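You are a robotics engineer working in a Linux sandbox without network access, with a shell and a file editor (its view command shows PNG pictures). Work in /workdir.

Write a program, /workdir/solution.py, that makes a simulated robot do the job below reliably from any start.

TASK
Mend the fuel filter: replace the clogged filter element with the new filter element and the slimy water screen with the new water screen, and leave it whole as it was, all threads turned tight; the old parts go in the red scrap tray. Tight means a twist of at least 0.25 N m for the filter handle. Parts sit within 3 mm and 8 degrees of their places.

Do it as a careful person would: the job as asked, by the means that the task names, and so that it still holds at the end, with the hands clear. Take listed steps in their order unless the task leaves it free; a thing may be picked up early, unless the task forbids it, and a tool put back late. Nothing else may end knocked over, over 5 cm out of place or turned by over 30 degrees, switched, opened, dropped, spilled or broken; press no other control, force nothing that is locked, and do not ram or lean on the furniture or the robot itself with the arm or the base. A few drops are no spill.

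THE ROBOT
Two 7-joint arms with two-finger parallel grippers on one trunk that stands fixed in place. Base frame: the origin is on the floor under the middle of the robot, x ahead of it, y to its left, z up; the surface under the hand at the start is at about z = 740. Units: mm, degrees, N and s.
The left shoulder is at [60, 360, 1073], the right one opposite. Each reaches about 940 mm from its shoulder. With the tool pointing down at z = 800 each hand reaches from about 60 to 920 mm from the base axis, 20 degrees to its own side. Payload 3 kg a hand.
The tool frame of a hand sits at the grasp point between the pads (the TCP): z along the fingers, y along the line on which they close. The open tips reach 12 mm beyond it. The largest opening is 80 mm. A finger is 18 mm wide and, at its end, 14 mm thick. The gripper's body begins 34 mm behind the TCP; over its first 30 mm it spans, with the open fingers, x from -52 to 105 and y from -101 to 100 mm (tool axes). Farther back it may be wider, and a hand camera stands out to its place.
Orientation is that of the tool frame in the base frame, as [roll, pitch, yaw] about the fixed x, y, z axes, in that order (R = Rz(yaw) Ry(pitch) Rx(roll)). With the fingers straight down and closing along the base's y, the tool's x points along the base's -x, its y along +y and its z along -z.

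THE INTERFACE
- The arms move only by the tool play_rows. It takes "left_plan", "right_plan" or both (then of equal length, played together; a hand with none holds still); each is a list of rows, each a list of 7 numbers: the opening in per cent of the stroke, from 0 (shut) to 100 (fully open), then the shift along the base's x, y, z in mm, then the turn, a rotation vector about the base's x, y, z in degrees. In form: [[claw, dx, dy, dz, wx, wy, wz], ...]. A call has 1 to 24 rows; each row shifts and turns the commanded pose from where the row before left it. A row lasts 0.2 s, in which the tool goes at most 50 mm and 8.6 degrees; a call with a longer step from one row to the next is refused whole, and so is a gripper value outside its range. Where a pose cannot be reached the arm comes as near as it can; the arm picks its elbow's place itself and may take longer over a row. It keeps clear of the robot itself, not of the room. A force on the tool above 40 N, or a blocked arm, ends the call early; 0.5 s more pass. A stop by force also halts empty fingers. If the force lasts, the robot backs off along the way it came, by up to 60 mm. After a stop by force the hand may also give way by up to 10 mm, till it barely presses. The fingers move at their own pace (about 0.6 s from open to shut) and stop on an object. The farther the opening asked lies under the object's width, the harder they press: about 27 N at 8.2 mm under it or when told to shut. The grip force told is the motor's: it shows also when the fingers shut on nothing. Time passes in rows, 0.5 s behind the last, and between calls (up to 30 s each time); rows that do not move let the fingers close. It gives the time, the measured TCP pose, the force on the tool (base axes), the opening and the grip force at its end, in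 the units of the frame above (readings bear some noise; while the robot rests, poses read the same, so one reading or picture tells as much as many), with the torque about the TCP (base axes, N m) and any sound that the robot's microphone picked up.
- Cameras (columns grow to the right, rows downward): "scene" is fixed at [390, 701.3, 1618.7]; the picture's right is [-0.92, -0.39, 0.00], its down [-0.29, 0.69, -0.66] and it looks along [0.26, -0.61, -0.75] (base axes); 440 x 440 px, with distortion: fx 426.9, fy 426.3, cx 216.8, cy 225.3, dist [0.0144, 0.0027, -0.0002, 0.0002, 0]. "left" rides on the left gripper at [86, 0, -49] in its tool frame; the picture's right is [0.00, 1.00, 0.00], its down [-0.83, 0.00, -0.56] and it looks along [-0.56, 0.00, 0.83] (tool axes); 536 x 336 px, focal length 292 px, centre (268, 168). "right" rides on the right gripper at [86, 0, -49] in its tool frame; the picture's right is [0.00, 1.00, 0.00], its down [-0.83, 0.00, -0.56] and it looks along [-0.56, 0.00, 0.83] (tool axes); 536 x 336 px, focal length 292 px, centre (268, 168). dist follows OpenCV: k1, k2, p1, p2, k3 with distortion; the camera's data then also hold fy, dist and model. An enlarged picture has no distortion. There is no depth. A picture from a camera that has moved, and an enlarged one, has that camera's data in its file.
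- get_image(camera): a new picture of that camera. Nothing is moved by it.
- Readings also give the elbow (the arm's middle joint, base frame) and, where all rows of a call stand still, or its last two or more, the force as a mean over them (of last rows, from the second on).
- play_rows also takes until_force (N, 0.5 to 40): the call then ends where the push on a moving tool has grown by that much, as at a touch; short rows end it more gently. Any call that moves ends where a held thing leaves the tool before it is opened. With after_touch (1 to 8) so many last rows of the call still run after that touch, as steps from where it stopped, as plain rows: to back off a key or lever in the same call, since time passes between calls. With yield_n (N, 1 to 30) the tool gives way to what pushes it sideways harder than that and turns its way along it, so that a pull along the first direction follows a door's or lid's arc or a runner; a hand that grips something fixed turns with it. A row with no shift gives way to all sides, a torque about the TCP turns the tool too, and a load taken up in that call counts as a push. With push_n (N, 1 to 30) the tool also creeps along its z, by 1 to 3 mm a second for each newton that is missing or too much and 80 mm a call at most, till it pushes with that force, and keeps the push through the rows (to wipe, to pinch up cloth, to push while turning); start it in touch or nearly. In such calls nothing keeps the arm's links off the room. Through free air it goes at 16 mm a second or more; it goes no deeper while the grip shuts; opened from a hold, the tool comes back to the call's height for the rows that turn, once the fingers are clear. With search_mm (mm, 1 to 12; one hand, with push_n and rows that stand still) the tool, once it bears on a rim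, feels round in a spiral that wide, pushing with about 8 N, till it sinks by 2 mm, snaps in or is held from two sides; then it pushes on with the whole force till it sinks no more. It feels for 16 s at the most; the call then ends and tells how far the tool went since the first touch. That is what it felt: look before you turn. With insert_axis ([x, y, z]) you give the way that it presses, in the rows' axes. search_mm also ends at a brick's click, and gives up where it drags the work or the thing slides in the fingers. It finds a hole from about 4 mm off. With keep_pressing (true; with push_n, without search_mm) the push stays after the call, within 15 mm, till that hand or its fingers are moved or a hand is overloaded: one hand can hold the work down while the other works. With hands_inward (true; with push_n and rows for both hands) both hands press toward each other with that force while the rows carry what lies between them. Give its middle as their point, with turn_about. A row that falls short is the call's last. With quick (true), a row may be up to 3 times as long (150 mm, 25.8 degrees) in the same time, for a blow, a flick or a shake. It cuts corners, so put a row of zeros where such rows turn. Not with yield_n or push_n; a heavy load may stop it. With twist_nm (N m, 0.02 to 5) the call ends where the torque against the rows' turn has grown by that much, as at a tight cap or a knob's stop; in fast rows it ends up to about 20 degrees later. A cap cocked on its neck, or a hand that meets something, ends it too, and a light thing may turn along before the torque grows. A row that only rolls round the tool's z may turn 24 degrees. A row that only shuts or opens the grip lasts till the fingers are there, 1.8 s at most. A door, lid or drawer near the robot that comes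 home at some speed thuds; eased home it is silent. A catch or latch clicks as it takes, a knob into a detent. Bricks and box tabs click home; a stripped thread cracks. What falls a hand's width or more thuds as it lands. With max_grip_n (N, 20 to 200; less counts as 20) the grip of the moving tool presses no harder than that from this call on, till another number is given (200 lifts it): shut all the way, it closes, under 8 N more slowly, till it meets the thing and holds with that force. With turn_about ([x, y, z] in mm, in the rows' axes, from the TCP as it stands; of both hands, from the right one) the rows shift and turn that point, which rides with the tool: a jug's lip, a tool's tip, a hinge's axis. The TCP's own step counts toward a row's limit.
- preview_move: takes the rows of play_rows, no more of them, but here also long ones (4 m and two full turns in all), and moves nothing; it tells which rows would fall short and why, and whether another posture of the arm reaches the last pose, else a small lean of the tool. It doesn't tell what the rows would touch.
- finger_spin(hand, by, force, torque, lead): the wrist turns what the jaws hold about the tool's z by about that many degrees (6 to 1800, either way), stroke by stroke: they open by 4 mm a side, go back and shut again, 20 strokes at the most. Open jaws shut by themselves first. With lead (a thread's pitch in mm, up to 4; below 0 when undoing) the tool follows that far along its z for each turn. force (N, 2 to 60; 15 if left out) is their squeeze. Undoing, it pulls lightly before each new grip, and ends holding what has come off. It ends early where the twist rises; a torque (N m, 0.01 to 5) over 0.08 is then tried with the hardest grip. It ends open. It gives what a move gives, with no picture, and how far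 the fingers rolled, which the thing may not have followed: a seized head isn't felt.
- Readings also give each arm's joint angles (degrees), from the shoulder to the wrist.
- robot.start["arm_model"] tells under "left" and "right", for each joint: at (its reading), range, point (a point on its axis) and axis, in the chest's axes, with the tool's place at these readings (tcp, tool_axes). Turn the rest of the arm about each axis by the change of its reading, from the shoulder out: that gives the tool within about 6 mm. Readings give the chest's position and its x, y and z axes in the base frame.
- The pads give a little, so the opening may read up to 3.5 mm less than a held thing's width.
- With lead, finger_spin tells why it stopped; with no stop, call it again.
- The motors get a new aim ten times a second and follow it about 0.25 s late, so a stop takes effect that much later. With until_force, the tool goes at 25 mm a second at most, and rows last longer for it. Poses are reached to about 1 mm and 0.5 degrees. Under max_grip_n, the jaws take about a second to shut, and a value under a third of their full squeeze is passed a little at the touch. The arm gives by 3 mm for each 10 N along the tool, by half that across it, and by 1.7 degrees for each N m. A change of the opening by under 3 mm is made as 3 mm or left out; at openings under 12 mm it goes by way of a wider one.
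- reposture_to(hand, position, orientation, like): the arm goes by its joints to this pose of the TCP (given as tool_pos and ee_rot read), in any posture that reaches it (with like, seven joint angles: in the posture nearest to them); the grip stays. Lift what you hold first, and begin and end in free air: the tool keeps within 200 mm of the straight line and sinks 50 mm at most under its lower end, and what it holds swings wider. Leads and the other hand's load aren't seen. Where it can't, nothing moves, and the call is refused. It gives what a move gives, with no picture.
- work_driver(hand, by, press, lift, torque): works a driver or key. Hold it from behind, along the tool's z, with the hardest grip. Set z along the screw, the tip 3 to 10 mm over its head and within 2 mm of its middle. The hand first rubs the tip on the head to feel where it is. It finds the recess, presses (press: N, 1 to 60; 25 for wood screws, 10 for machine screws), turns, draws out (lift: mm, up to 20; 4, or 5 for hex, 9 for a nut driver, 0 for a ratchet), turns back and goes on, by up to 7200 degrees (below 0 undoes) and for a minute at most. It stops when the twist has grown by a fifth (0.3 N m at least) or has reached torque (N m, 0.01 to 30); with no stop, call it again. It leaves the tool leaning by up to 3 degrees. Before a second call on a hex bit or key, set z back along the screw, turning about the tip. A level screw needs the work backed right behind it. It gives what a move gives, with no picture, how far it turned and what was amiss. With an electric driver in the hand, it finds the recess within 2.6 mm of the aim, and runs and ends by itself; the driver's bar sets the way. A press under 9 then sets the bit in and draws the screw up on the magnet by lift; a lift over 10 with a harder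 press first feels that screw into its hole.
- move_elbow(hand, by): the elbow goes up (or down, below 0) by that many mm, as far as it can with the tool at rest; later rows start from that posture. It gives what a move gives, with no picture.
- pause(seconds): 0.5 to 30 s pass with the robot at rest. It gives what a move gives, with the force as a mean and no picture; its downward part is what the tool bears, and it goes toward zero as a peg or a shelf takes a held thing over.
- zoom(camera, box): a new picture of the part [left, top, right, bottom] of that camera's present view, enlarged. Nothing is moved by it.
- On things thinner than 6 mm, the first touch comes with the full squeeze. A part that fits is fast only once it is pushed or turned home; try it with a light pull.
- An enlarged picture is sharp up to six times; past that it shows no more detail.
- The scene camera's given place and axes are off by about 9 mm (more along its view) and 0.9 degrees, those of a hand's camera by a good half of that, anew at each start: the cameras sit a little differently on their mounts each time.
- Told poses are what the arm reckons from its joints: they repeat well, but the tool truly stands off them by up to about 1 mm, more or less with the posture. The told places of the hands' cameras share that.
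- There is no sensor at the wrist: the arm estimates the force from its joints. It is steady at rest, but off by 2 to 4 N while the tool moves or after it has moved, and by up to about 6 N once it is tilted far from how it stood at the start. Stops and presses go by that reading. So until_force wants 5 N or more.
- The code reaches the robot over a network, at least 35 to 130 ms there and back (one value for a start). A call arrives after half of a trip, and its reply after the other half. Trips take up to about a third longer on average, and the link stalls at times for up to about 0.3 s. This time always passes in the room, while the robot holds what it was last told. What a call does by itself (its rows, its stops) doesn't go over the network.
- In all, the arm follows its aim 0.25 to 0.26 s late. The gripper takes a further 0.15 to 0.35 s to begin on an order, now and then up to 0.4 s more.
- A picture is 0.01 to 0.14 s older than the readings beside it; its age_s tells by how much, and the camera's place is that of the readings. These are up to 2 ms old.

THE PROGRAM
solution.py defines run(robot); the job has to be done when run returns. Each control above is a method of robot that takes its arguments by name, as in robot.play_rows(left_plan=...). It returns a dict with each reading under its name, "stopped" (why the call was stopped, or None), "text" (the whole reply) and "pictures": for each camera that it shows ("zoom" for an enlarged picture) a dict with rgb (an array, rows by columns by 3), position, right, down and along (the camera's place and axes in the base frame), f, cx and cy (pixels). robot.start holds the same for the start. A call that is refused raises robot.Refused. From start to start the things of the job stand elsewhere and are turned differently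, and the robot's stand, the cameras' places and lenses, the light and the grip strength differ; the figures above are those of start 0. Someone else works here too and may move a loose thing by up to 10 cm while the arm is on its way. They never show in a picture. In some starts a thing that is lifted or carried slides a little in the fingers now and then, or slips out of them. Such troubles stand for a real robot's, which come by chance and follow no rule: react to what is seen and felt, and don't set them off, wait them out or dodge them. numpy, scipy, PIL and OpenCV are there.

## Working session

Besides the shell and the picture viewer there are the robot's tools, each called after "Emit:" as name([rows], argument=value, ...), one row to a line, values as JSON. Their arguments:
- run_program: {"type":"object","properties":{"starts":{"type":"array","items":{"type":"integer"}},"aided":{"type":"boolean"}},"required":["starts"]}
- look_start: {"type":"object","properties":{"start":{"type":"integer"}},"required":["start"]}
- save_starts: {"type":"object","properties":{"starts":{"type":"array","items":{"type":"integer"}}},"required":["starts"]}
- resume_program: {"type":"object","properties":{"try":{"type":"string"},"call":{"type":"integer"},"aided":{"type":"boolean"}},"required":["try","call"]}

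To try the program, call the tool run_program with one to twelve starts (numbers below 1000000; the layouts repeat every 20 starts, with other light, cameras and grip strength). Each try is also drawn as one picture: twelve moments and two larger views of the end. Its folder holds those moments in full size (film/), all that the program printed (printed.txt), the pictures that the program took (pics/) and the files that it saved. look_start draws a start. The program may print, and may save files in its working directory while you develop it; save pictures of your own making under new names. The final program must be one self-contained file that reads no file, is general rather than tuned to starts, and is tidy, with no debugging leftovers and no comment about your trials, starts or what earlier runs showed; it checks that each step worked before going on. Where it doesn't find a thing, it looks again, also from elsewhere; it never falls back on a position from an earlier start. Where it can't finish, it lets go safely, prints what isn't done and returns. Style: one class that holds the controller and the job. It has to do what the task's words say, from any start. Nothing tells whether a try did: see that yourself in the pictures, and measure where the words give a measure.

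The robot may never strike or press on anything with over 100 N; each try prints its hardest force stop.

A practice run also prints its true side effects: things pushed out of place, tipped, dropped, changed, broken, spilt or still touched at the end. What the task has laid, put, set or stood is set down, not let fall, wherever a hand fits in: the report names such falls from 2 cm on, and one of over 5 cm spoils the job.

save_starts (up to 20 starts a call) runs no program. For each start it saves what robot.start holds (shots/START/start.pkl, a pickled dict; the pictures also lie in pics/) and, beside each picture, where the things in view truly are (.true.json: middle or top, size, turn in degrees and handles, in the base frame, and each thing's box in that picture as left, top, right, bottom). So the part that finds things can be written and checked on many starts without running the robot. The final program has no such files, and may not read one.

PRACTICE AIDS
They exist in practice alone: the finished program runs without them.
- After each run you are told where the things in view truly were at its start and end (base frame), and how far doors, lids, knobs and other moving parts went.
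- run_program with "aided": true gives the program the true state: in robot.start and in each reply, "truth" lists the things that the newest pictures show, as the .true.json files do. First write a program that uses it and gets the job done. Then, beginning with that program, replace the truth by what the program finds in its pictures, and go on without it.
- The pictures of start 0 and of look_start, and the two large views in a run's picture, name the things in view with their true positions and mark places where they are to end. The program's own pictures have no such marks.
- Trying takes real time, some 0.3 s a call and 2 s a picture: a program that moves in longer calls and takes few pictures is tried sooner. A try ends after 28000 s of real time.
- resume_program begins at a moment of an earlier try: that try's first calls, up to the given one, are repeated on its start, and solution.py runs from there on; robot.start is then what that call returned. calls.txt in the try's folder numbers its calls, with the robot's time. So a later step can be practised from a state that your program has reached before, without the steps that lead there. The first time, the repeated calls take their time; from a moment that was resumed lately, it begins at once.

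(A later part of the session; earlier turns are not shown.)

View /workdir/dev/m.png

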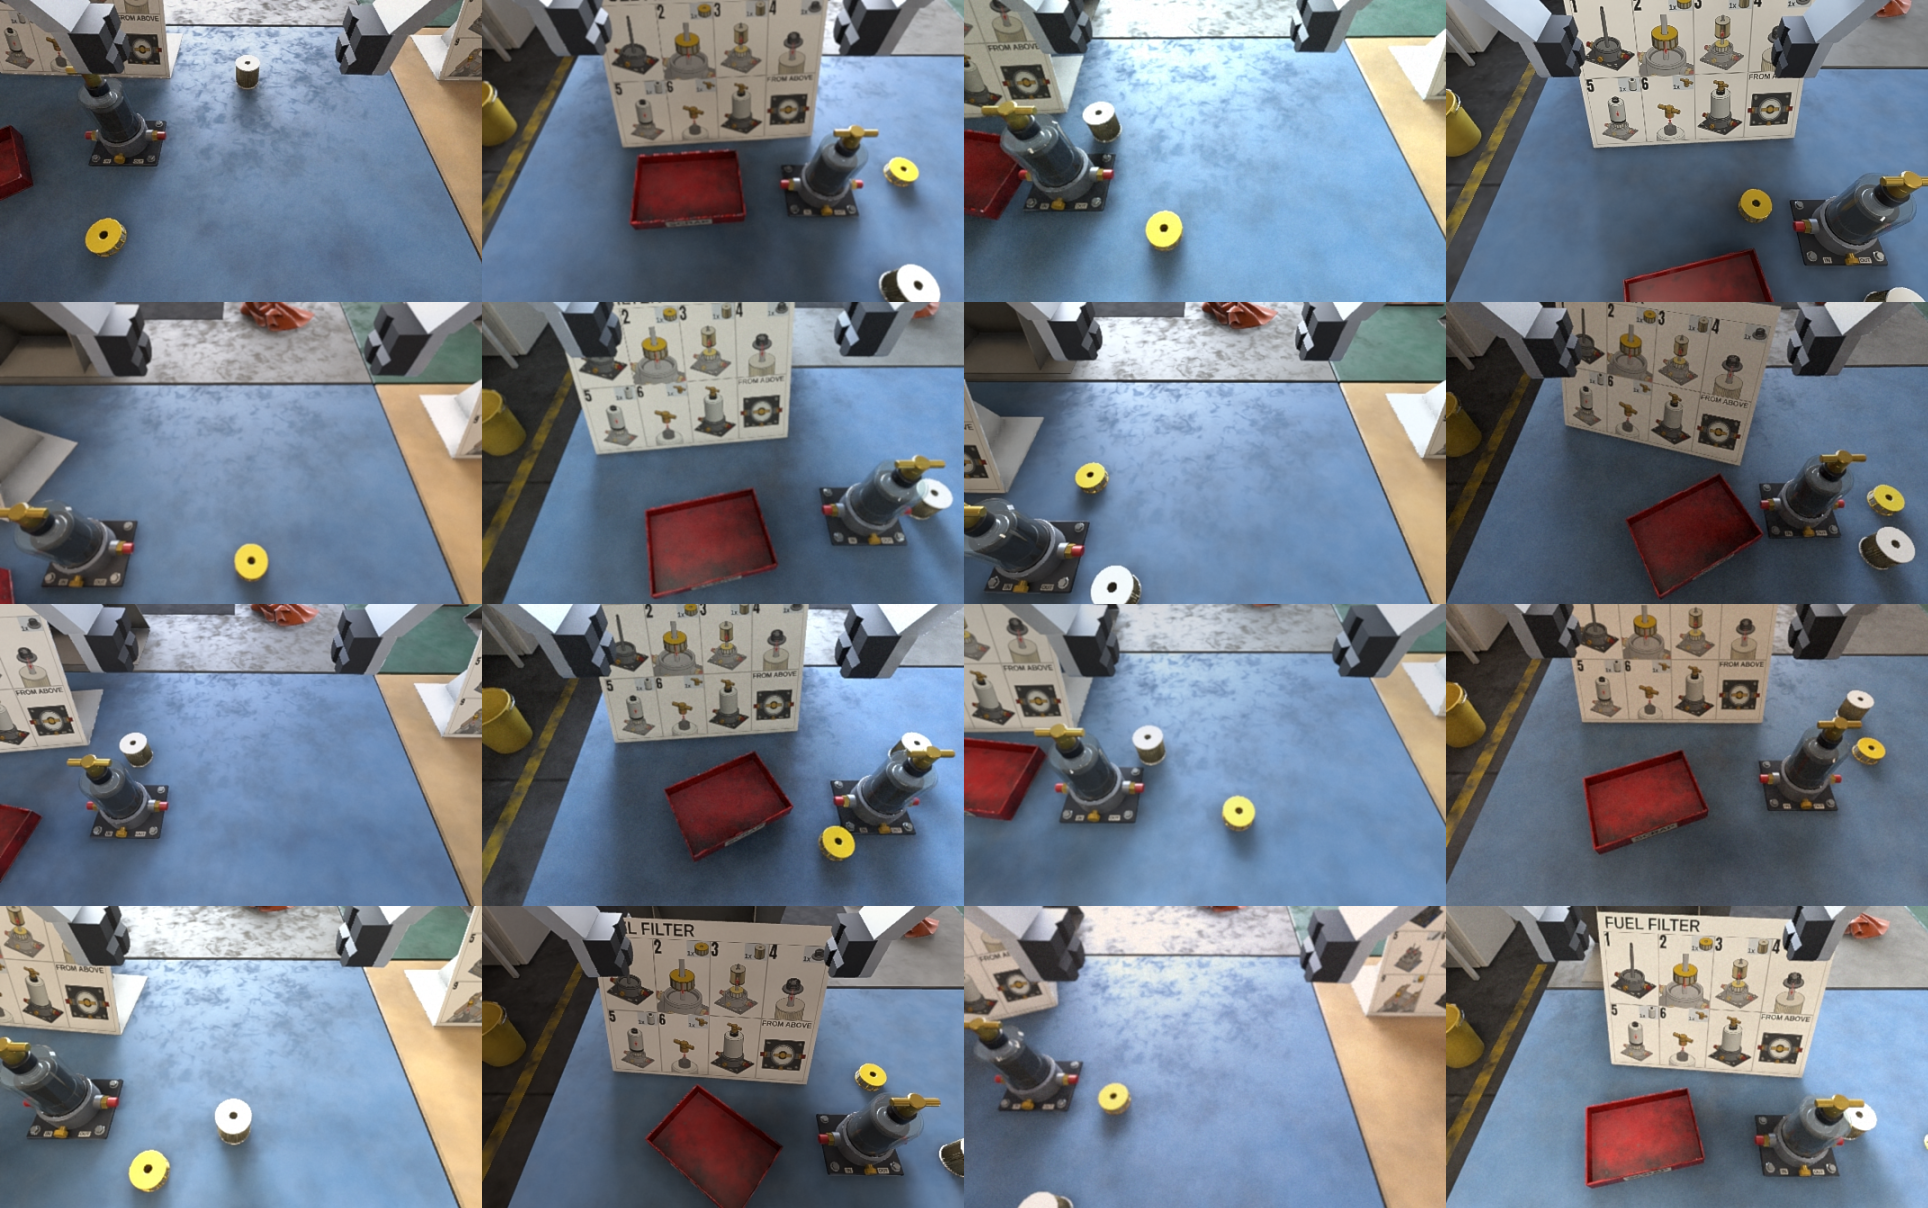

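```bash
cd /workdir && ls -la . src dev runs && cat src/a_geometry.py src/b_models.py src/c_vision.py
```

```text
.:
total 44
drwxr-xr-x  8 agent agent 4096 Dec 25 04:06 .
drwxr-xr-x 22 root  root  4096 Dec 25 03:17 ..
drwxr-xr-x  2 agent agent 4096 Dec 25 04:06 dev
drwxr-xr-x  2 agent agent 4096 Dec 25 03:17 pics
drwxr-xr-x 18 agent agent 4096 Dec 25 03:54 runs
drwxr-xr-x 22 agent agent 4096 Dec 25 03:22 shots
-rw-r--r--  1 agent agent 8440 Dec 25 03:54 solution.py
drwxr-xr-x  2 agent agent 4096 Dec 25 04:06 src
drwxr-xr-x  3 agent agent 4096 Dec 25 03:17 start0

dev:
total 9804
drwxr-xr-x 2 agent agent    4096 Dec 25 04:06 .
drwxr-xr-x 8 agent agent    4096 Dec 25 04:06 ..
-rw-r--r-- 1 agent agent   13624 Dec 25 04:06 _all.py
-rw-r--r-- 1 agent agent    2822 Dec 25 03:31 base.py
-rw-r--r-- 1 agent agent    3786 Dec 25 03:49 base2.py
-rw-r--r-- 1 agent agent     711 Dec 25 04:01 col.py
-rw-r--r-- 1 agent agent    2942 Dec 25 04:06 dims.py
-rw-r--r-- 1 agent agent    1988 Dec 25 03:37 kin.py
-rw-r--r-- 1 agent agent    1456 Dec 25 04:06 lib.py
-rw-r--r-- 1 agent agent 3403231 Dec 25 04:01 m.png
-rw-r--r-- 1 agent agent  955619 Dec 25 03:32 m2.png
-rw-r--r-- 1 agent agent     867 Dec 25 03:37 map.py
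-rw-r--r-- 1 agent agent     607 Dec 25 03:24 mont.py
-rw-r--r-- 1 agent agent 3392212 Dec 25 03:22 scenesA.png
-rw-r--r-- 1 agent agent 2219388 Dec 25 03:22 scenesB.png
-rw-r--r-- 1 agent agent     987 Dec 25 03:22 tab.py

runs:
total 72
drwxr-xr-x 18 agent agent 4096 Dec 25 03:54 .
drwxr-xr-x  8 agent agent 4096 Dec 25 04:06 ..
drwxr-xr-x  3 agent agent 4096 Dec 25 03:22 002_start1
drwxr-xr-x  4 agent agent 4096 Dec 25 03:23 003_start5
drwxr-xr-x  4 agent agent 4096 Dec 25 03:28 004_start5
drwxr-xr-x  4 agent agent 4096 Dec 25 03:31 005_start5
drwxr-xr-x  4 agent agent 4096 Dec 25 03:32 006_start25
drwxr-xr-x  4 agent agent 4096 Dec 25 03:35 007_start5
drwxr-xr-x  4 agent agent 4096 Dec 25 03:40 008_start5
drwxr-xr-x  4 agent agent 4096 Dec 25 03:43 009_start5
drwxr-xr-x  4 agent agent 4096 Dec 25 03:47 010_start12
drwxr-xr-x  4 agent agent 4096 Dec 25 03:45 010_start25
drwxr-xr-x  4 agent agent 4096 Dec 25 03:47 010_start4
drwxr-xr-x  4 agent agent 4096 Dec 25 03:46 010_start5
drwxr-xr-x  4 agent agent 4096 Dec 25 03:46 010_start6
drwxr-xr-x  4 agent agent 4096 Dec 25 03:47 010_start7
drwxr-xr-x  4 agent agent 4096 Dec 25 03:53 011_start7
drwxr-xr-x  4 agent agent 4096 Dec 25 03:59 012_start7

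src:
total 28
drwxr-xr-x 2 agent agent 4096 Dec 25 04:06 .
drwxr-xr-x 8 agent agent 4096 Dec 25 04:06 ..
-rw-r--r-- 1 agent agent 6581 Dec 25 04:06 a_geometry.py
-rw-r--r-- 1 agent agent  154 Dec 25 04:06 b_models.py
-rw-r--r-- 1 agent agent 6889 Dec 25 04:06 c_vision.py
"""Mends the fuel filter: a new water screen and a new element go in, the old ones go to the scrap tray.

Every thing is a small model of boxes and cylinders.  The models are fitted to the edges in the hand
cameras' pictures, and the same models keep the planned moves clear of the things.  Units are mm,
degrees and N; a pose is a 4 x 4 matrix.
"""
import itertools
from types import SimpleNamespace as Record

import cv2
import numpy as np
from scipy.ndimage import map_coordinates
from scipy.spatial.transform import Rotation


# ---------------------------------------------------------------------------------------------- poses

def shift(x=0.0, y=0.0, z=0.0):
    pose = np.eye(4)
    pose[:3, 3] = x, y, z
    return pose


def motion(step):
    """The pose of a six-vector: a shift and a rotation vector."""
    pose = shift(*step[:3])
    pose[:3, :3] = cv2.Rodrigues(np.radians(np.array(step[3:], float)))[0]
    return pose


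def turn(x=0.0, y=0.0, z=0.0):
    return motion([0, 0, 0, x, y, z])


def apply(pose, points):
    return points @ np.swapaxes(pose[..., :3, :3], -1, -2) + pose[..., None, :3, 3]


def inverse(pose):
    return np.linalg.inv(pose)


def difference(start, end):
    """The shift and the rotation vector, both in base axes, that lead from one pose to another."""
    spin = Rotation.from_matrix(end[..., :3, :3] @ np.swapaxes(start[..., :3, :3], -1, -2))
    return np.concatenate([end[..., :3, 3] - start[..., :3, 3], spin.as_rotvec(degrees=True)], -1)


def moved(pose, step):
    """The pose after a shift and a turn about its own origin, both in base axes."""
    result = turn(*step[3:]) @ pose
    result[:3, 3] = pose[:3, 3] + step[:3]
    return result


def at_height(pose, z):
    return shift(z=z - pose[2, 3]) @ pose


def between(start, end, mm, degrees):
    """Poses along the straight way from start to end, no farther apart than given."""
    step = difference(start, end)
    count = int(np.ceil(max(np.linalg.norm(step[:3]) / mm, np.linalg.norm(step[3:]) / degrees, 1e-3)))
    return [moved(start, step * (i + 1) / count) for i in range(count)]


def tilt_of(pose):
    return np.degrees(np.arccos(np.clip(pose[2, 2], -1, 1)))


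# --------------------------------------------------------------------------------------------- solids

def box(x, y, z, frame=np.eye(4), drawn=True):
    low, high = np.transpose([x, y, z]).astype(float)
    return Record(round=False, frame=frame @ shift(*(low + high) / 2), half=(high - low) / 2,
                  drawn=drawn, opaque=True)


def cylinder(radius, z, frame=np.eye(4), drawn=True, opaque=True):
    solid = box((-radius, radius), (-radius, radius), z, frame, drawn)
    solid.round, solid.opaque = True, opaque
    return solid


def placed(shape, pose, grow=0.0):
    return [Record(**dict(vars(s), frame=pose @ s.frame, half=s.half + grow)) for s in shape]


def distance(solid, points):
    """Signed distance of points from a solid."""
    local = np.abs((points - solid.frame[:3, 3]) @ solid.frame[:3, :3])
    if solid.round:
        out = np.stack([np.hypot(local[..., 0], local[..., 1]), local[..., 2]], -1) - solid.half[1:]
    else:
        out = local - solid.half
    return np.linalg.norm(np.maximum(out, 0), axis=-1) + np.minimum(out.max(-1), 0)


def skin(shape, step):
    """Points on the surface of a shape, about a step apart."""
    clouds = []
    for solid in shape:
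        x, y, z = (np.linspace(-h, h, int(2 * h / step) + 2) for h in solid.half)
        if solid.round:
            angles = np.linspace(0, 2 * np.pi, int(2 * np.pi * x[-1] / step) + 6, endpoint=False)
            ring = np.c_[np.cos(angles), np.sin(angles)]
            levels = [(x[-1], level) for level in z] + list(itertools.product(x[:-1][x[:-1] >= 0], z[[0, -1]]))
            points = np.vstack([np.c_[ring * radius, np.full(len(ring), level)] for radius, level in levels])
        else:
            points = np.stack(np.meshgrid(x, y, z), -1).reshape(-1, 3)
            points = points[np.isclose(np.abs(points), solid.half).any(1)]
        clouds.append(apply(solid.frame, points))
    return np.vstack(clouds)


def hidden(shape, points, eye, grow=-0.3):
    """Which points cannot be seen from the eye because the shape is in the way."""
    result = np.zeros(len(points), bool)
    for solid in shape:
        half = solid.half + grow
        if not solid.opaque or half.min() <= 0:
            continue
        start = (points - solid.frame[:3, 3]) @ solid.frame[:3, :3]
        way = (eye - points) @ solid.frame[:3, :3] + 1e-9
        ends = np.sort([(-half - start) / way, (half - start) / way], 0)
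        enter, leave = np.maximum(ends[0].max(1), 0), np.minimum(ends[1].min(1), 1)
        if solid.round:
            speed = (way[:, :2] ** 2).sum(1)
            middle = -(start[:, :2] * way[:, :2]).sum(1) / speed
            width = np.sqrt(np.maximum(middle ** 2 - ((start[:, :2] ** 2).sum(1) - half[0] ** 2) / speed, 0))
            enter, leave = np.maximum(enter, middle - width), np.minimum(leave, middle + width)
        result |= enter < leave
    return result


def outline(shape, eye, step):
    """Points on the rims, corners and flanks of a shape that the eye sees, and the lines' directions."""
    points, ways = [], []
    for solid in shape:
        if not solid.drawn:
            continue
        half, lines, local = solid.half, [], []
        if solid.round:
            angles = np.linspace(0, 2 * np.pi, int(2 * np.pi * half[0] / step) + 4, endpoint=False)
            ring = np.c_[np.cos(angles), np.sin(angles), 0 * angles]
            local += [(ring * half + [0, 0, z], np.cross([0, 0, 1], ring)) for z in {-half[2], half[2]}]
            x, y, _ = (eye - solid.frame[:3, 3]) @ solid.frame[:3, :3]
            if np.hypot(x, y) > half[0]:
                flanks = np.arctan2(y, x) + np.array([-1, 1]) * np.arccos(half[0] / np.hypot(x, y))
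                lines = [(half * [np.cos(a), np.sin(a), 0], 2) for a in flanks]
        else:
            lines = [(half * np.roll([0, a, b], axis), axis) for axis in range(3) for a in (-1, 1) for b in (-1, 1)]
        for middle, axis in lines:
            count = int(2 * half[axis] / step)
            way = np.tile(np.eye(3)[axis], (count, 1))
            local.append((middle + way * (np.arange(count)[:, None] - (count - 1) / 2) * step, way))
        points += [apply(solid.frame, p) for p, _ in local]
        ways += [w @ solid.frame[:3, :3].T for _, w in local]
    points, ways = np.vstack(points), np.vstack(ways)
    seen = ~hidden(shape, points, eye)
    return points[seen], ways[seen]


# --------------------------------------------------------------------------------------------- models

MOUNT_SPREAD = np.array([4, 4, 5, 0.5, 0.5, 0.5])
# --------------------------------------------------------------------------------------------- vision

def ramp(value, low, high):
    return np.clip((value - low) / (high - low), 0, 1)


def make_view(picture, hand, fingers):
    """A picture with its camera, its colour classes and the solids that ride in front of the lens."""
    camera = shift(*picture["position"])
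    camera[:3, :3] = Rotation.from_matrix(np.c_[picture["right"], picture["down"], picture["along"]]).as_matrix()
    red, green, blue = np.moveaxis(picture["rgb"].astype(np.float32), -1, 0)
    image = np.dstack([(red + green + blue) / 3, 1.5 * (blue - red), 1.5 * green - 0.75 * (red + blue)])
    r, g, b = (np.log(cv2.GaussianBlur(c, (0, 0), 1.0) + 8) for c in (red, green, blue))
    table = b - r > 0.2
    if table.mean() < 0.03:
        table = b - r >= np.percentile(b - r, 97)
    blueness = b - r - np.median((b - r)[table])
    light = g - np.median(g[table])
    around = cv2.medianBlur(np.uint8(np.clip(128 + 60 * light[::4, ::4], 0, 255)), 15).astype(np.float32)
    contrast = light - (cv2.resize(around, light.shape[::-1]) - 128) / 60
    foreign = ramp(-blueness, 0.14, 0.28)
    colours = dict(foreign=foreign,
                   yellow=ramp(-blueness, 0.65, 0.9) * ramp(g - r, -0.5, -0.35),
                   red=ramp(r - g, 0.4, 0.7),
                   white=foreign * ramp(blueness, -0.8, -0.6) * ramp(light, -0.2, 0.2),
                   dark=np.maximum(foreign, ramp(-contrast, 0.6, 0.9)) * ramp(-light, -0.3, 0.1),
                   steel=np.maximum(ramp(-blueness, 0.08, 0.2), ramp(np.abs(contrast), 0.25, 0.5)))
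    return Record(hand=hand, told=camera, camera=camera, f=picture["f"], image=image, colours=colours,
                  centre=np.array([picture["cx"], picture["cy"]]) - 0.5, fingers=fingers, blurred={})


def project(view, points, camera=None):
    """The pixels of points; points behind the lens land far outside the picture."""
    camera = view.camera if camera is None else camera
    local = (points - camera[:3, 3]) @ camera[:3, :3]
    return np.where(local[..., 2:] > 20, view.centre + view.f * local[..., :2] / np.maximum(local[..., 2:], 20), -1e4)


def in_picture(view, pixels, border=2):
    return ((pixels >= border) & (pixels <= np.array(view.image.shape[1::-1]) - 1 - border)).all(-1)


def pick(image, pixels):
    """The image's values at the nearest pixels."""
    column, row = np.moveaxis(np.rint(pixels).astype(int), -1, 0)
    return image[np.clip(row, 0, image.shape[0] - 1), np.clip(column, 0, image.shape[1] - 1)]


def blurred(view, sigma):
    if sigma not in view.blurred:
        view.blurred[sigma] = cv2.GaussianBlur(view.image, (0, 0), sigma)
    return view.blurred[sigma]


def in_sight(view, points, others):
    return in_picture(view, project(view, points)) & ~hidden(view.fingers + others, points, view.camera[:3, 3], 0.5)


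def seen_outline(view, shape, others, spacing):
    """The shape's outline in a view: points, their pixels and the normals in the picture."""
    eye = view.camera[:3, 3]
    step = spacing * np.linalg.norm(shape[0].frame[:3, 3] - eye) / view.f
    points, ways = outline(shape, eye, step)
    seen = in_sight(view, points, others)
    points, ways = points[seen], ways[seen]
    pixels = project(view, points)
    along = project(view, points + 0.1 * ways) - pixels
    return points, pixels, along[:, ::-1] * [1, -1] / (np.linalg.norm(along, axis=1, keepdims=True) + 1e-9)


def find_edges(view, pixels, normals, reach):
    """How far along each normal the likeliest edge lies, and how clear it is (0 to 1)."""
    offsets = np.arange(-reach - 1.5, reach + 1.6, 0.5)
    tangents = normals[:, ::-1] * [1, -1]
    spots = (pixels[:, None, None] + offsets[:, None, None] * normals[:, None, None]
             + np.array([-1.0, 1.0])[:, None] * tangents[:, None, None])
    image = blurred(view, 0.7)
    values = np.stack([map_coordinates(image[..., c], [spots[..., 1], spots[..., 0]], order=1, mode="nearest")
                       for c in range(3)], -1)
    profile = values.mean(2)
    across = np.linalg.norm(profile[:, 2:] - profile[:, :-2], axis=-1)
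    along = np.linalg.norm(values[:, 2:-2, 1] - values[:, 2:-2, 0], axis=-1) / 2
    before, here, after = across[:, :-2], across[:, 1:-1], across[:, 2:]
    clear = ramp(here - along, 1.5, 8) * (here >= before) * (here > after)
    best = np.argmax(clear * here ** 0.3 * np.exp(-0.5 * (offsets[2:-2] / reach) ** 2), 1)
    before, here, after, clear = (a[np.arange(len(best)), best] for a in (before, here, after, clear))
    fine = np.clip(0.25 * (after - before) / np.maximum(2 * here - before - after, 1e-6), -0.25, 0.25)
    return offsets[2:-2][best] + fine, clear


def fit(views, shape, pose, spread, others=(), frame=None, mounts=None, reaches=(5, 3, 2)):
    """Moves a shape onto the edges in the views.

    It may move by about `spread` (three shifts, three turns) in the axes of `frame`.  If `mounts` holds a
    six-vector for each hand, the cameras' errors on their mounts are fitted too and written back there.
    """
    frame = shift(*pose[:3, 3]) if frame is None else frame
    hands = sorted(mounts or ())
    state = np.concatenate([np.zeros(6)] + [mounts[hand] for hand in hands])
    prior = 1 / np.concatenate([spread] + [MOUNT_SPREAD] * len(hands)) ** 2
    inner = inverse(frame) @ pose

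    def camera_of(view, x):
        return view.told @ motion(x[6 + 6 * hands.index(view.hand):][:6]) if hands else view.camera

    for reach in reaches:
        now = frame @ motion(state[:6]) @ inner
        marks, weights = [], []
        for view in views:
            view.camera = camera_of(view, state)
            points, pixels, normals = seen_outline(view, placed(shape, now), list(others), 3)
            offsets, clear = find_edges(view, pixels, normals, reach)
            marks.append((view, apply(inverse(now), points), normals, (pixels * normals).sum(1) + offsets))
            weights.append(clear * min(2, 100 / max(len(points), 1)))

        def errors(x):
            trial = frame @ motion(x[:6]) @ inner
            return np.concatenate([(project(v, apply(trial, p), camera_of(v, x)) * n).sum(1) - goal
                                   for v, p, n, goal in marks])

        error = errors(state)
        slopes = np.stack([(errors(state + 0.01 * unit) - error) * 100 for unit in np.eye(len(state))], 1)
        step = np.zeros(len(state))
        for _ in range(5):
            weighted = slopes.T * np.concatenate(weights) / (1 + (3 * (error + slopes @ step) / reach) ** 2)
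            step = -np.linalg.solve(weighted @ slopes + np.diag(prior), weighted @ error + prior * state)
        state += step
    for view in views:
        view.camera = camera_of(view, state)
    for i, hand in enumerate(hands):
        mounts[hand] = state[6 + 6 * i:12 + 6 * i]
    return frame @ motion(state[:6]) @ inner
```

```bash
cd /workdir && cat dev/lib.py dev/dims.py dev/kin.py dev/base.py dev/base2.py
```

```text
import glob,pickle,json,sys,time
src=''.join(open(f).read() for f in sorted(glob.glob('/workdir/src/*.py')))
exec(compile(src,'/workdir/dev/_all.py','exec')); open('/workdir/dev/_all.py','w').write(src)
np.set_printoptions(precision=1,suppress=True,linewidth=160)
def rgb_of(view):
    L,b,g=np.moveaxis(view.image,-1,0); G=L+g/1.5*2/3; s=3*L-G
    return np.clip(np.dstack([(s+b/1.5)/2,G,(s-b/1.5)/2]),0,255).astype(np.uint8)
def draw(view,shapes,S=2,crop=None,gamma=.75,others=()):
    im=cv2.resize((255*(rgb_of(view)/255)**gamma).astype(np.uint8),None,fx=S,fy=S,interpolation=cv2.INTER_CUBIC)
    allp=[]
    for sh in shapes:
        p,px,n=seen_outline(view,sh,list(others),4); o,c=find_edges(view,px,n,2); allp.append(px)
        for q,ok in zip((px+.5)*S,(c>.3)&(abs(o)<1.2)): cv2.circle(im,(int(q[0]),int(q[1])),1,(0,255,0) if ok else (0,0,255),-1)
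    if crop:
        px=np.vstack(allp)
        if len(px)==0: return np.zeros((crop,crop,3),np.uint8)
        c=(px.min(0)+px.max(0))/2*S; r=max(np.ptp(px,axis=0).max()*S/2*1.3,20)
        im=cv2.warpAffine(im,np.array([[1,0,r-c[0]],[0,1,r-c[1]]])*crop/(2*r),(crop,crop),flags=cv2.INTER_LINEAR)
    return im
def sheet(ims,cols,out='/workdir/dev/m.png'):
    H=max(i.shape[0] for i in ims);W=max(i.shape[1] for i in ims)
    M=np.zeros((H*-(-len(ims)//cols),W*cols,3),np.uint8)
    for k,i in enumerate(ims): M[k//cols*H:k//cols*H+i.shape[0],k%cols*W:k%cols*W+i.shape[1]]=i
    cv2.imwrite(out,M)
exec(open('/workdir/dev/lib.py').read())
from scipy.optimize import least_squares
names=['003_start5/side','003_start5/top','005_start5/side','005_start5/top','007_start5/side','007_start5/top','007_start5/spr2','008_start5/a','008_start5/e']
state=['full','full','cover','cover','spring','spring','element','element','screen']
V=[make_view(pickle.load(open(f'runs/{n}.pkl','rb'))[0],'left' if '008' in n else 'right',[]) for n in names]
D=dict(px=56,py=60,ph=6,br=44,bh=50,bi=38,fz=27,cr=8,c0=66,c1=78,n0=56,nr=11,sh=160,tr=4.7,er=28,kr=16,k0=145,hr=11,bz=182,bar=5.5,gr=35.5,g1=145,fr=20,f1=125,sr=12.5,s2=27)
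def shape(D,st):
    d=Record(**D); Y=shift(z=d.fz)@turn(x=-90)
    s=[box((-d.px,d.px),(-d.py,d.py),(0,d.ph)),cylinder(d.br,(d.ph,d.bh)),cylinder(d.bi,(d.bh,d.bh)),cylinder(6,(d.bh,d.sh)),cylinder(d.tr,(d.sh,174)),
       cylinder(d.cr,(d.c0,d.c1),Y),cylinder(d.cr,(-d.c1,-d.c0),Y),cylinder(d.nr,(-d.c0,d.c0),Y,drawn=False),cylinder(9,(40,62),shift(z=20)@turn(y=-90),drawn=False)]
    s+=[cylinder(d.s2,(42,66))]
    if st!='screen': s+=[cylinder(d.er,(66,122))]
    if st in('full','cover','spring'): s+=[cylinder(d.fr,(122,d.f1)),cylinder(d.sr,(d.f1,140))]
    if st in('full','cover'): s+=[cylinder(d.kr,(d.k0,161)),cylinder(d.gr,(50,d.g1),opaque=False)]
    if st=='full': s+=[cylinder(d.hr,(161,189)),cylinder(d.bar,(-30,30),shift(z=d.bz)@turn(x=90))]
    return s
T=shift(640,10,740); M={'left':np.zeros(6),'right':np.zeros(6)}
for v,st in zip(V,state): v.fingers=[box((-300,300),(105,300),(99,101),v.camera,drawn=False)] if 0 else []
if __name__=='__main__':
  for reach in (12,10,8,6,5,4,3,3,2,2):
    marks=[]
    for v,st in zip(V,state):
        v.camera=v.told@motion(M[v.hand]); sh=placed(shape(D,st),T); eye=v.camera[:3,3]
        for k,so in enumerate(sh):
            if not so.drawn: continue
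            p,w=outline([so],eye,2.); ok=~hidden(sh,p,eye)&in_picture(v,project(v,p)); p,w=p[ok],w[ok]
            if not len(p): continue
            px=project(v,p); al=project(v,p+.1*w)-px; n=al[:,::-1]*[1,-1]/np.linalg.norm(al,axis=1,keepdims=True)
            o,c=find_edges(v,px,n,reach); marks.append((v,st,k,apply(inverse(so.frame),p)/np.maximum(so.half,1e-6),n,(px*n).sum(1)+o,c))
    keys=list(D); x0=np.r_[M['left'],M['right'],[D[k] for k in keys]]
    def res(x):
        DD=dict(zip(keys,x[12:])); S={st:placed(shape(DD,st),T) for st in set(state)}; out=[(x-x0)*.3]
        for v,st,k,u,n,g,c in marks:
            so=S[st][k]; out.append(c*((project(v,apply(so.frame,u*so.half),v.told@motion(x[:6] if v.hand=='left' else x[6:12]))*n).sum(1)-g))
        return np.concatenate(out)
    x=least_squares(res,x0,loss='cauchy',f_scale=reach/3,max_nfev=6).x; M={'left':x[:6],'right':x[6:12]}
    if reach<10: D=dict(zip(keys,x[12:]))
  print(M,{k:round(float(v),1) for k,v in D.items()})
  for v in V: v.camera=v.told@motion(M[v.hand])
  sheet([draw(v,[placed(shape(D,st),T)],3,600) for v,st in zip(V,state)],3)
import numpy as np,pickle,sys
sys.path.insert(0,'/workdir/dev')
from base import *
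def rod(a,t):
    K=np.array([[0,-a[2],a[1]],[a[2],0,-a[0]],[-a[1],a[0],0]]); return np.eye(3)+np.sin(t)*K+(1-np.cos(t))*K@K
class Arm:
    def __init__(s,start,h):
        m=start['arm_model'][h]; s.at=np.array(m['at']); s.rng=np.array(m['range']); s.pt=np.array(m['point'])+start['chest position']
        s.ax=np.array(m['axis']); s.ax/=np.linalg.norm(s.ax,axis=1)[:,None]; s.tcp=np.array(m['tcp'])+start['chest position']; s.R=Rot.from_matrix(np.array(m['tool_axes']).T).as_matrix()
    def fk(s,q):
        R=np.eye(3);t=np.zeros(3);P=[];A=[]
        for i in range(7):
            P.append(R@s.pt[i]+t);A.append(R@s.ax[i])
            Q=rod(s.ax[i],np.radians(q[i]-s.at[i])); t=t+R@(s.pt[i]-Q@s.pt[i]); R=R@Q
        return R@s.tcp+t,R@s.R,np.array(P),np.array(A)
    def ik(s,p,R,q,n=60):
        q=np.array(q,float)
        for _ in range(n):
            p0,R0,P,A=s.fk(q); e=np.r_[p-p0,200*Rot.from_matrix(R@R0.T).as_rotvec()]
            if np.linalg.norm(e)<.3: return q,0
            J=np.vstack([np.cross(A,p0-P).T,200*A.T]); d=J.T@np.linalg.solve(J@J.T+100*np.eye(6),e)
            d=np.degrees(d); d*=min(1,15/np.abs(d).max()); q=np.clip(q+d,s.rng[:,0],s.rng[:,1])
        return q,np.linalg.norm(e)
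def G(phi,th,flip=True): return Rz(phi)@Ry(-th)@(Rz(180) if flip else np.eye(3))@DOWN
if __name__=='__main__':
    st=pickle.load(open('shots/5/start.pkl','rb'))
    a=Arm(st,'right')
    print(a.fk([18.0, 14.4, 21.4, 128.3, -61.8, 26.4, 91.6])[0], a.fk([-3.1, 42.0, 44.6, 91.7, -33.1, 60.2, -190.2])[0],Arm(st,'left').fk([41.7, -12.5, -30.7, 135.7, 59.7, 59.6, -113.7])[0])
    np.set_printoptions(precision=0,suppress=True)
    for F in ([640,60],[640,-90],[790,60]):
      for phi in (0,30,45,60,90):
        q=a.at.copy(); q[6]=-165
        for th in (0,20,40,55,70):
            q,e=a.ik(np.array([*F,805.]),G(phi*th/70,th),q)
        print(F,phi,q,round(e),a.fk(q)[2][[3,4]].ravel())
import numpy as np, cv2, pickle
from scipy.spatial.transform import Rotation as Rot
from PIL import Image
DOWN=np.diag([-1.,1,-1])
def Rz(a): return Rot.from_euler('z',a,degrees=True).as_matrix()
def Ry(a): return Rot.from_euler('y',a,degrees=True).as_matrix()
def Rx(a): return Rot.from_euler('x',a,degrees=True).as_matrix()
class B:
    def __init__(s,robot):
        s.r=robot; s.s=robot.start; s.claw={'left':100,'right':100}; s.n=0; s.cmd={h:(s.pos(h),s.rot(h)) for h in ('left','right')}
    def pos(s,h): return np.array(s.s[h+'_tool_pos'],float)
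    def rot(s,h): return Rot.from_euler('xyz',s.s[h+'_ee_rot'],degrees=True).as_matrix()
    def show(s,h,tag=''):
        d=s.s
        f=lambda v:' '.join(f'{x:g}' for x in v)
        print(f"{tag} p={f(d[h+'_tool_pos'])} F={f(d[h+'_ft_force'])} T={f(d[h+'_torque'])} w={d[h+'_gripper_width']} g={d[h+'_grasp_force']} q7={d[h+'_joint angles'][6]}",(d['stopped'] or '')[:90],[ (k,v) for k,v in d.items() if 'sound' in k or 'heard' in k] or '')
    def rows(s,h,rows,**k):
        s.s=s.r.play_rows(**{h+'_plan':[[float(x) for x in r] for r in rows]},**k)
        p,R=s.cmd[h]
        for r in rows: p=p+np.array(r[1:4],float); R=Rot.from_rotvec(r[4:7],degrees=True).as_matrix()@R
        if s.s['stopped'] or 'push_n' in k or 'turn_about' in k or 'yield_n' in k: p,R=s.pos(h),s.rot(h)
        s.cmd[h]=(p,R); return s.s
    def go(s,h,p,R=None,step=45,claw=None,tag='go',**k):
        if claw is not None: s.claw[h]=claw
        d=np.array(p,float)-s.cmd[h][0]
        w=np.zeros(3) if R is None else Rot.from_matrix(R@s.cmd[h][1].T).as_rotvec(degrees=True)
        n=int(max(1,np.ceil(np.linalg.norm(d)/step),np.ceil(np.linalg.norm(w)/8)))
        rows=[[s.claw[h],*(d/n),*(w/n)]]*n
        for i in range(0,n,24):
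            s.rows(h,rows[i:i+24],**k)
            if s.s['stopped']: break
        s.show(h,tag)
    def grip(s,h,c,**k):
        s.claw[h]=c; s.rows(h,[[c,0,0,0,0,0,0]],**k); s.show(h,'grip')
    def pic(s,cam,name,box=None):
        r=s.r.get_image(camera=cam) if box is None else s.r.zoom(camera=cam,box=box)
        p=r['pictures'][cam if box is None else 'zoom']
        Image.fromarray(p['rgb']).save(name+'.png')
        pickle.dump((p,r.get('truth')),open(name+'.pkl','wb'))
        return p
    def spin(s,h,deg,dz=0,per=20,**k):
        n=int(np.ceil(abs(deg)/per))
        for i in range(0,n,24):
            s.rows(h,[[s.claw[h],0,0,dz/n,0,0,deg/n]]*min(24,n-i),**k)
            if s.s['stopped']: break
        s.show(h,'spin')
    def truth(s,*names):
        r=s.r.get_image(camera='scene')
        for t in r.get('truth',[]):
            if any(n in t['name'] for n in names): print('   ',t['name'],t.get('centre'),t['yaw'],t.get('tilt'),{k:v for k,v in t.items() if k not in('name','centre','yaw','tilt','size','foot_top_z')} or '')
def rod(a,t):
    K=np.array([[0,-a[2],a[1]],[a[2],0,-a[0]],[-a[1],a[0],0]]); return np.eye(3)+np.sin(t)*K+(1-np.cos(t))*K@K
class Arm:
    def __init__(s,start,h):
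        m=start['arm_model'][h]; s.at=np.array(m['at']); s.rng=np.array(m['range']); s.pt=np.array(m['point'])+start['chest position']
        s.ax=np.array(m['axis']); s.ax/=np.linalg.norm(s.ax,axis=1)[:,None]; s.tcp=np.array(m['tcp'])+start['chest position']; s.R=Rot.from_matrix(np.array(m['tool_axes']).T).as_matrix()
    def fk(s,q):
        R=np.eye(3);t=np.zeros(3);P=[];A=[]
        for i in range(7):
            P.append(R@s.pt[i]+t);A.append(R@s.ax[i])
            Q=rod(s.ax[i],np.radians(q[i]-s.at[i])); t=t+R@(s.pt[i]-Q@s.pt[i]); R=R@Q
        return R@s.tcp+t,R@s.R,np.array(P),np.array(A)
    def ik(s,p,R,q,n=60):
        q=np.array(q,float)
        for _ in range(n):
            p0,R0,P,A=s.fk(q); e=np.r_[p-p0,200*Rot.from_matrix(R@R0.T).as_rotvec()]
            if np.linalg.norm(e)<.3: return q,0
            J=np.vstack([np.cross(A,p0-P).T,200*A.T]); d=J.T@np.linalg.solve(J@J.T+100*np.eye(6),e)
            d=np.degrees(d); d*=min(1,15/np.abs(d).max()); q=np.clip(q+d,s.rng[:,0],s.rng[:,1])
        return q,np.linalg.norm(e)
def G(phi,th,flip=True): return Rz(phi)@Ry(-th)@(Rz(180) if flip else np.eye(3))@DOWN

def best_q(a,p,R):
    rng=np.random.default_rng(0);best=None
    for k in range(24):
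        q=np.array([10,40,10,90,rng.uniform(-160,160),rng.uniform(0,120),rng.uniform(-200,110)])+np.r_[rng.normal(0,20,4),0,0,0]
        q,e=a.ik(np.array(p,float),R,q,40)
        if e: continue
        P=a.fk(q)[2]; m=min(np.min(q-a.rng[:,0]),np.min(a.rng[:,1]-q),30)
        sc=m+min(P[4][2]-830,0)+(P[3][2]-1100)/20
        if best is None or sc>best[0]: best=(sc,q)
    return best[1]
def repost(b,h,p,R):
    q=best_q(Arm(ST,h),p,R)
    b.s=b.r.reposture_to(hand=h,position=[float(x) for x in p],orientation=Rot.from_matrix(R).as_euler('xyz',degrees=True).tolist(),like=q.tolist())
    b.cmd[h]=(np.array(p,float),R); b.show(h,'repost'); print(q.round(),b.s[h+'_joint angles'])
ST={'arm_model': {'left': {'at': [5.73, -11.87, 5.12, 117.25, 0.9, 74.63, 10.44], 'range': [[-164.0, 164.0], [-99.0, 99.0], [-164.0, 164.0], [6.0, 174.0], [-164.0, 164.0], [-33.0, 179.0], [-209.0, 119.0]], 'point': [[60.0, 360.0, 0.0], [60.0, 360.0, 0.0], [-4.7, 366.5, 309.2], [74.6, 351.1, 326.1], [459.9, 278.5, 303.6], [459.9, 278.5, 303.6], [546.4, 262.8, 196.5]], 'axis': [[0.0, 0.0, -1.0], [0.0999, 0.995, 0.0], [0.2046, -0.0205, -0.9786], [0.1864, 0.9823, 0.0183], [-0.948, 0.1749, 0.2659], [0.1823, 0.9832, 0.0031], [0.0003, -0.0032, 1.0]], 'slides': [False, False, False, False, False, False, False], 'tcp': [546.4, 263.1, 96.5], 'tool_axes': [[-1.0, 0.0011, 0.0003], [0.0011, 1.0, 0.0032], [-0.0003, 0.0032, -1.0]]}, 'right': {'at': [5.84, -15.53, 6.79, 129.25, 2.02, 66.28, 11.62], 'range': [[-164.0, 164.0], [-99.0, 99.0], [-164.0, 164.0], [6.0, 174.0], [-164.0, 164.0], [-33.0, 179.0], [-209.0, 119.0]], 'point': [[60.0, -360.0, 0.0], [60.0, -360.0, 0.0], [-24.2, -368.6, 304.5], [53.4, -350.9, 326.4], [429.6, -270.9, 246.8], [429.6, -270.9, 246.8], [515.6, -253.2, 139.7]], 'axis': [[0.0, 0.0, 1.0], [-0.1017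, 0.9948, 0.0], [-0.2663, -0.0272, 0.9635], [-0.2142, 0.9763, -0.0316], [0.8963, 0.1836, -0.4037], [-0.2004, 0.9797, 0.0007], [-0.0016, 0.0004, -1.0]], 'slides': [False, False, False, False, False, False, False], 'tcp': [515.5, -253.2, 39.7], 'tool_axes': [[-1.0, 0.001, 0.0016], [0.001, 1.0, 0.0004], [-0.0016, 0.0004, -1.0]]}}, 'chest position': [0.0, 0.1, 1073.0]}
up=np.array([0,0,1.])
def C(w): return max(0,(w-9)/.8)
def put(b,h,xy,z,claw=100):
    b.go(h,[*xy,b.cmd[h][0][2]]); b.go(h,[*xy,z+10]); b.go(h,[*xy,z-12],step=2,until_force=6,tag='put'); b.grip(h,claw); b.go(h,[*xy,1000])
```

```bash
cd /workdir && cat solution.py | sed -n 100,200p; ls runs/003_start5 runs/005_start5 runs/007_start5 runs/008_start5; cat dev/mont.py; python dev/mont.py dev/m.png 3 1 runs/003_start5/side.png runs/003_start5/top.png runs/005_start5/side.png runs/005_start5/top.png runs/007_start5/side.png runs/007_start5/top.png runs/007_start5/spr2.png runs/008_start5/a.png runs/008_start5/e.png
```

```text
        b.go(h,p,G(-60,th),tag='x'); b.truth('slimy')
    b.go(h,np.r_[b.cmd[h][0][:2],790],step=5,until_force=12,tag='x'); b.truth('slimy')
    b.grip(h,100); b.go(h,b.pos(h)+back*80+up*10); b.go(h,[450,350,1100])
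    h='right'
    b.go(h,[471,-331,1000],DOWN,claw=60); b.go(h,[471,-331,857]); b.grip(h,C(32)); b.go(h,[471,-331,1040]); b.go(h,F+up*1040); b.pic(h,'cov')
    b.go(h,F+up*930,step=10,until_force=8,tag='x');b.go(h,F+up*890,step=3,until_force=10,tag='x'); b.truth('cover'); b.grip(h,60); b.go(h,F+up*1000)
    b.go(h,[481,-90,1000],Rz(270)@DOWN@np.eye(3) if 0 else Rz(90)@DOWN); b.go(h,[481,-90,758]); b.grip(h,0); b.go(h,[481,-90,960]); b.go(h,F+up*960)
    b.spin(h,160); b.pic(h,'han')
    b.go(h,F+up*940); b.go(h,F+up*915,step=2,until_force=6,tag='x'); b.truth('handle')
    b.spin(h,-180,-.75,per=12,twist_nm=.5); show(h,'s'); b.truth('handle')
    for i in range(12):
        b.grip(h,100); b.spin(h,180); b.grip(h,0); b.spin(h,-180,-.75,per=12,twist_nm=.5); show(h,'s'); b.truth('handle')
        if b.s['stopped']: print(b.s['text'][:300]); break
    for i in range(10):
        b.spin(h,-3,per=3); show(h,'t'); b.truth('handle')
        if 'crack' in b.s['text']: print(b.s['text']); break
    b.grip(h,100); b.go(h,F+up*1000)
runs/003_start5:
calls.txt
film
film.png
leaf.pkl
leaf.png
leafz1.pkl
leafz1.png
leafz2.pkl
leafz2.png
leafz3.pkl
leafz3.png
leafz4.pkl
leafz4.png
pics
printed.txt
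side.pkl
side.png
sidez.pkl
sidez.png
solution.py
top.pkl
top.png
z_filt.pkl
z_filt.png
z_leaf.pkl
z_leaf.png

runs/005_start5:
calls.txt
film
film.png
pics
printed.txt
side.pkl
side.png
sidez.pkl
sidez.png
solution.py
top.pkl
top.png
topz.pkl
topz.png

runs/007_start5:
calls.txt
film
film.png
pics
printed.txt
side.pkl
side.png
solution.py
spr.pkl
spr.png
spr2.pkl
spr2.png
spr3.pkl
spr3.png
top.pkl
top.png

runs/008_start5:
a.pkl
a.png
b.pkl
b.png
b2.pkl
b2.png
c.pkl
c.png
calls.txt
d.pkl
d.png
e.pkl
e.png
f.pkl
f.png
f2.pkl
f2.png
film
film.png
g.pkl
g.png
pics
printed.txt
solution.py
import sys,numpy as np,cv2
# usage: mont.py out cols scale files...
out,cols,sc=sys.argv[1],int(sys.argv[2]),float(sys.argv[3]); fs=sys.argv[4:]
ims=[]
for f in fs:
    i=cv2.imread(f); i=cv2.resize(i,None,fx=sc,fy=sc,interpolation=cv2.INTER_CUBIC if sc>1 else cv2.INTER_AREA)
    cv2.putText(i,'/'.join(f.split('/')[-2:])[-40:],(3,12),0,0.4,(0,255,0),1); ims.append(i)
H=max(i.shape[0] for i in ims);W=max(i.shape[1] for i in ims)
rows=-(-len(ims)//cols); M=np.zeros((H*rows,W*cols,3),np.uint8)
for k,i in enumerate(ims): M[k//cols*H:k//cols*H+i.shape[0],k%cols*W:k%cols*W+i.shape[1]]=i
cv2.imwrite(out,M)
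```

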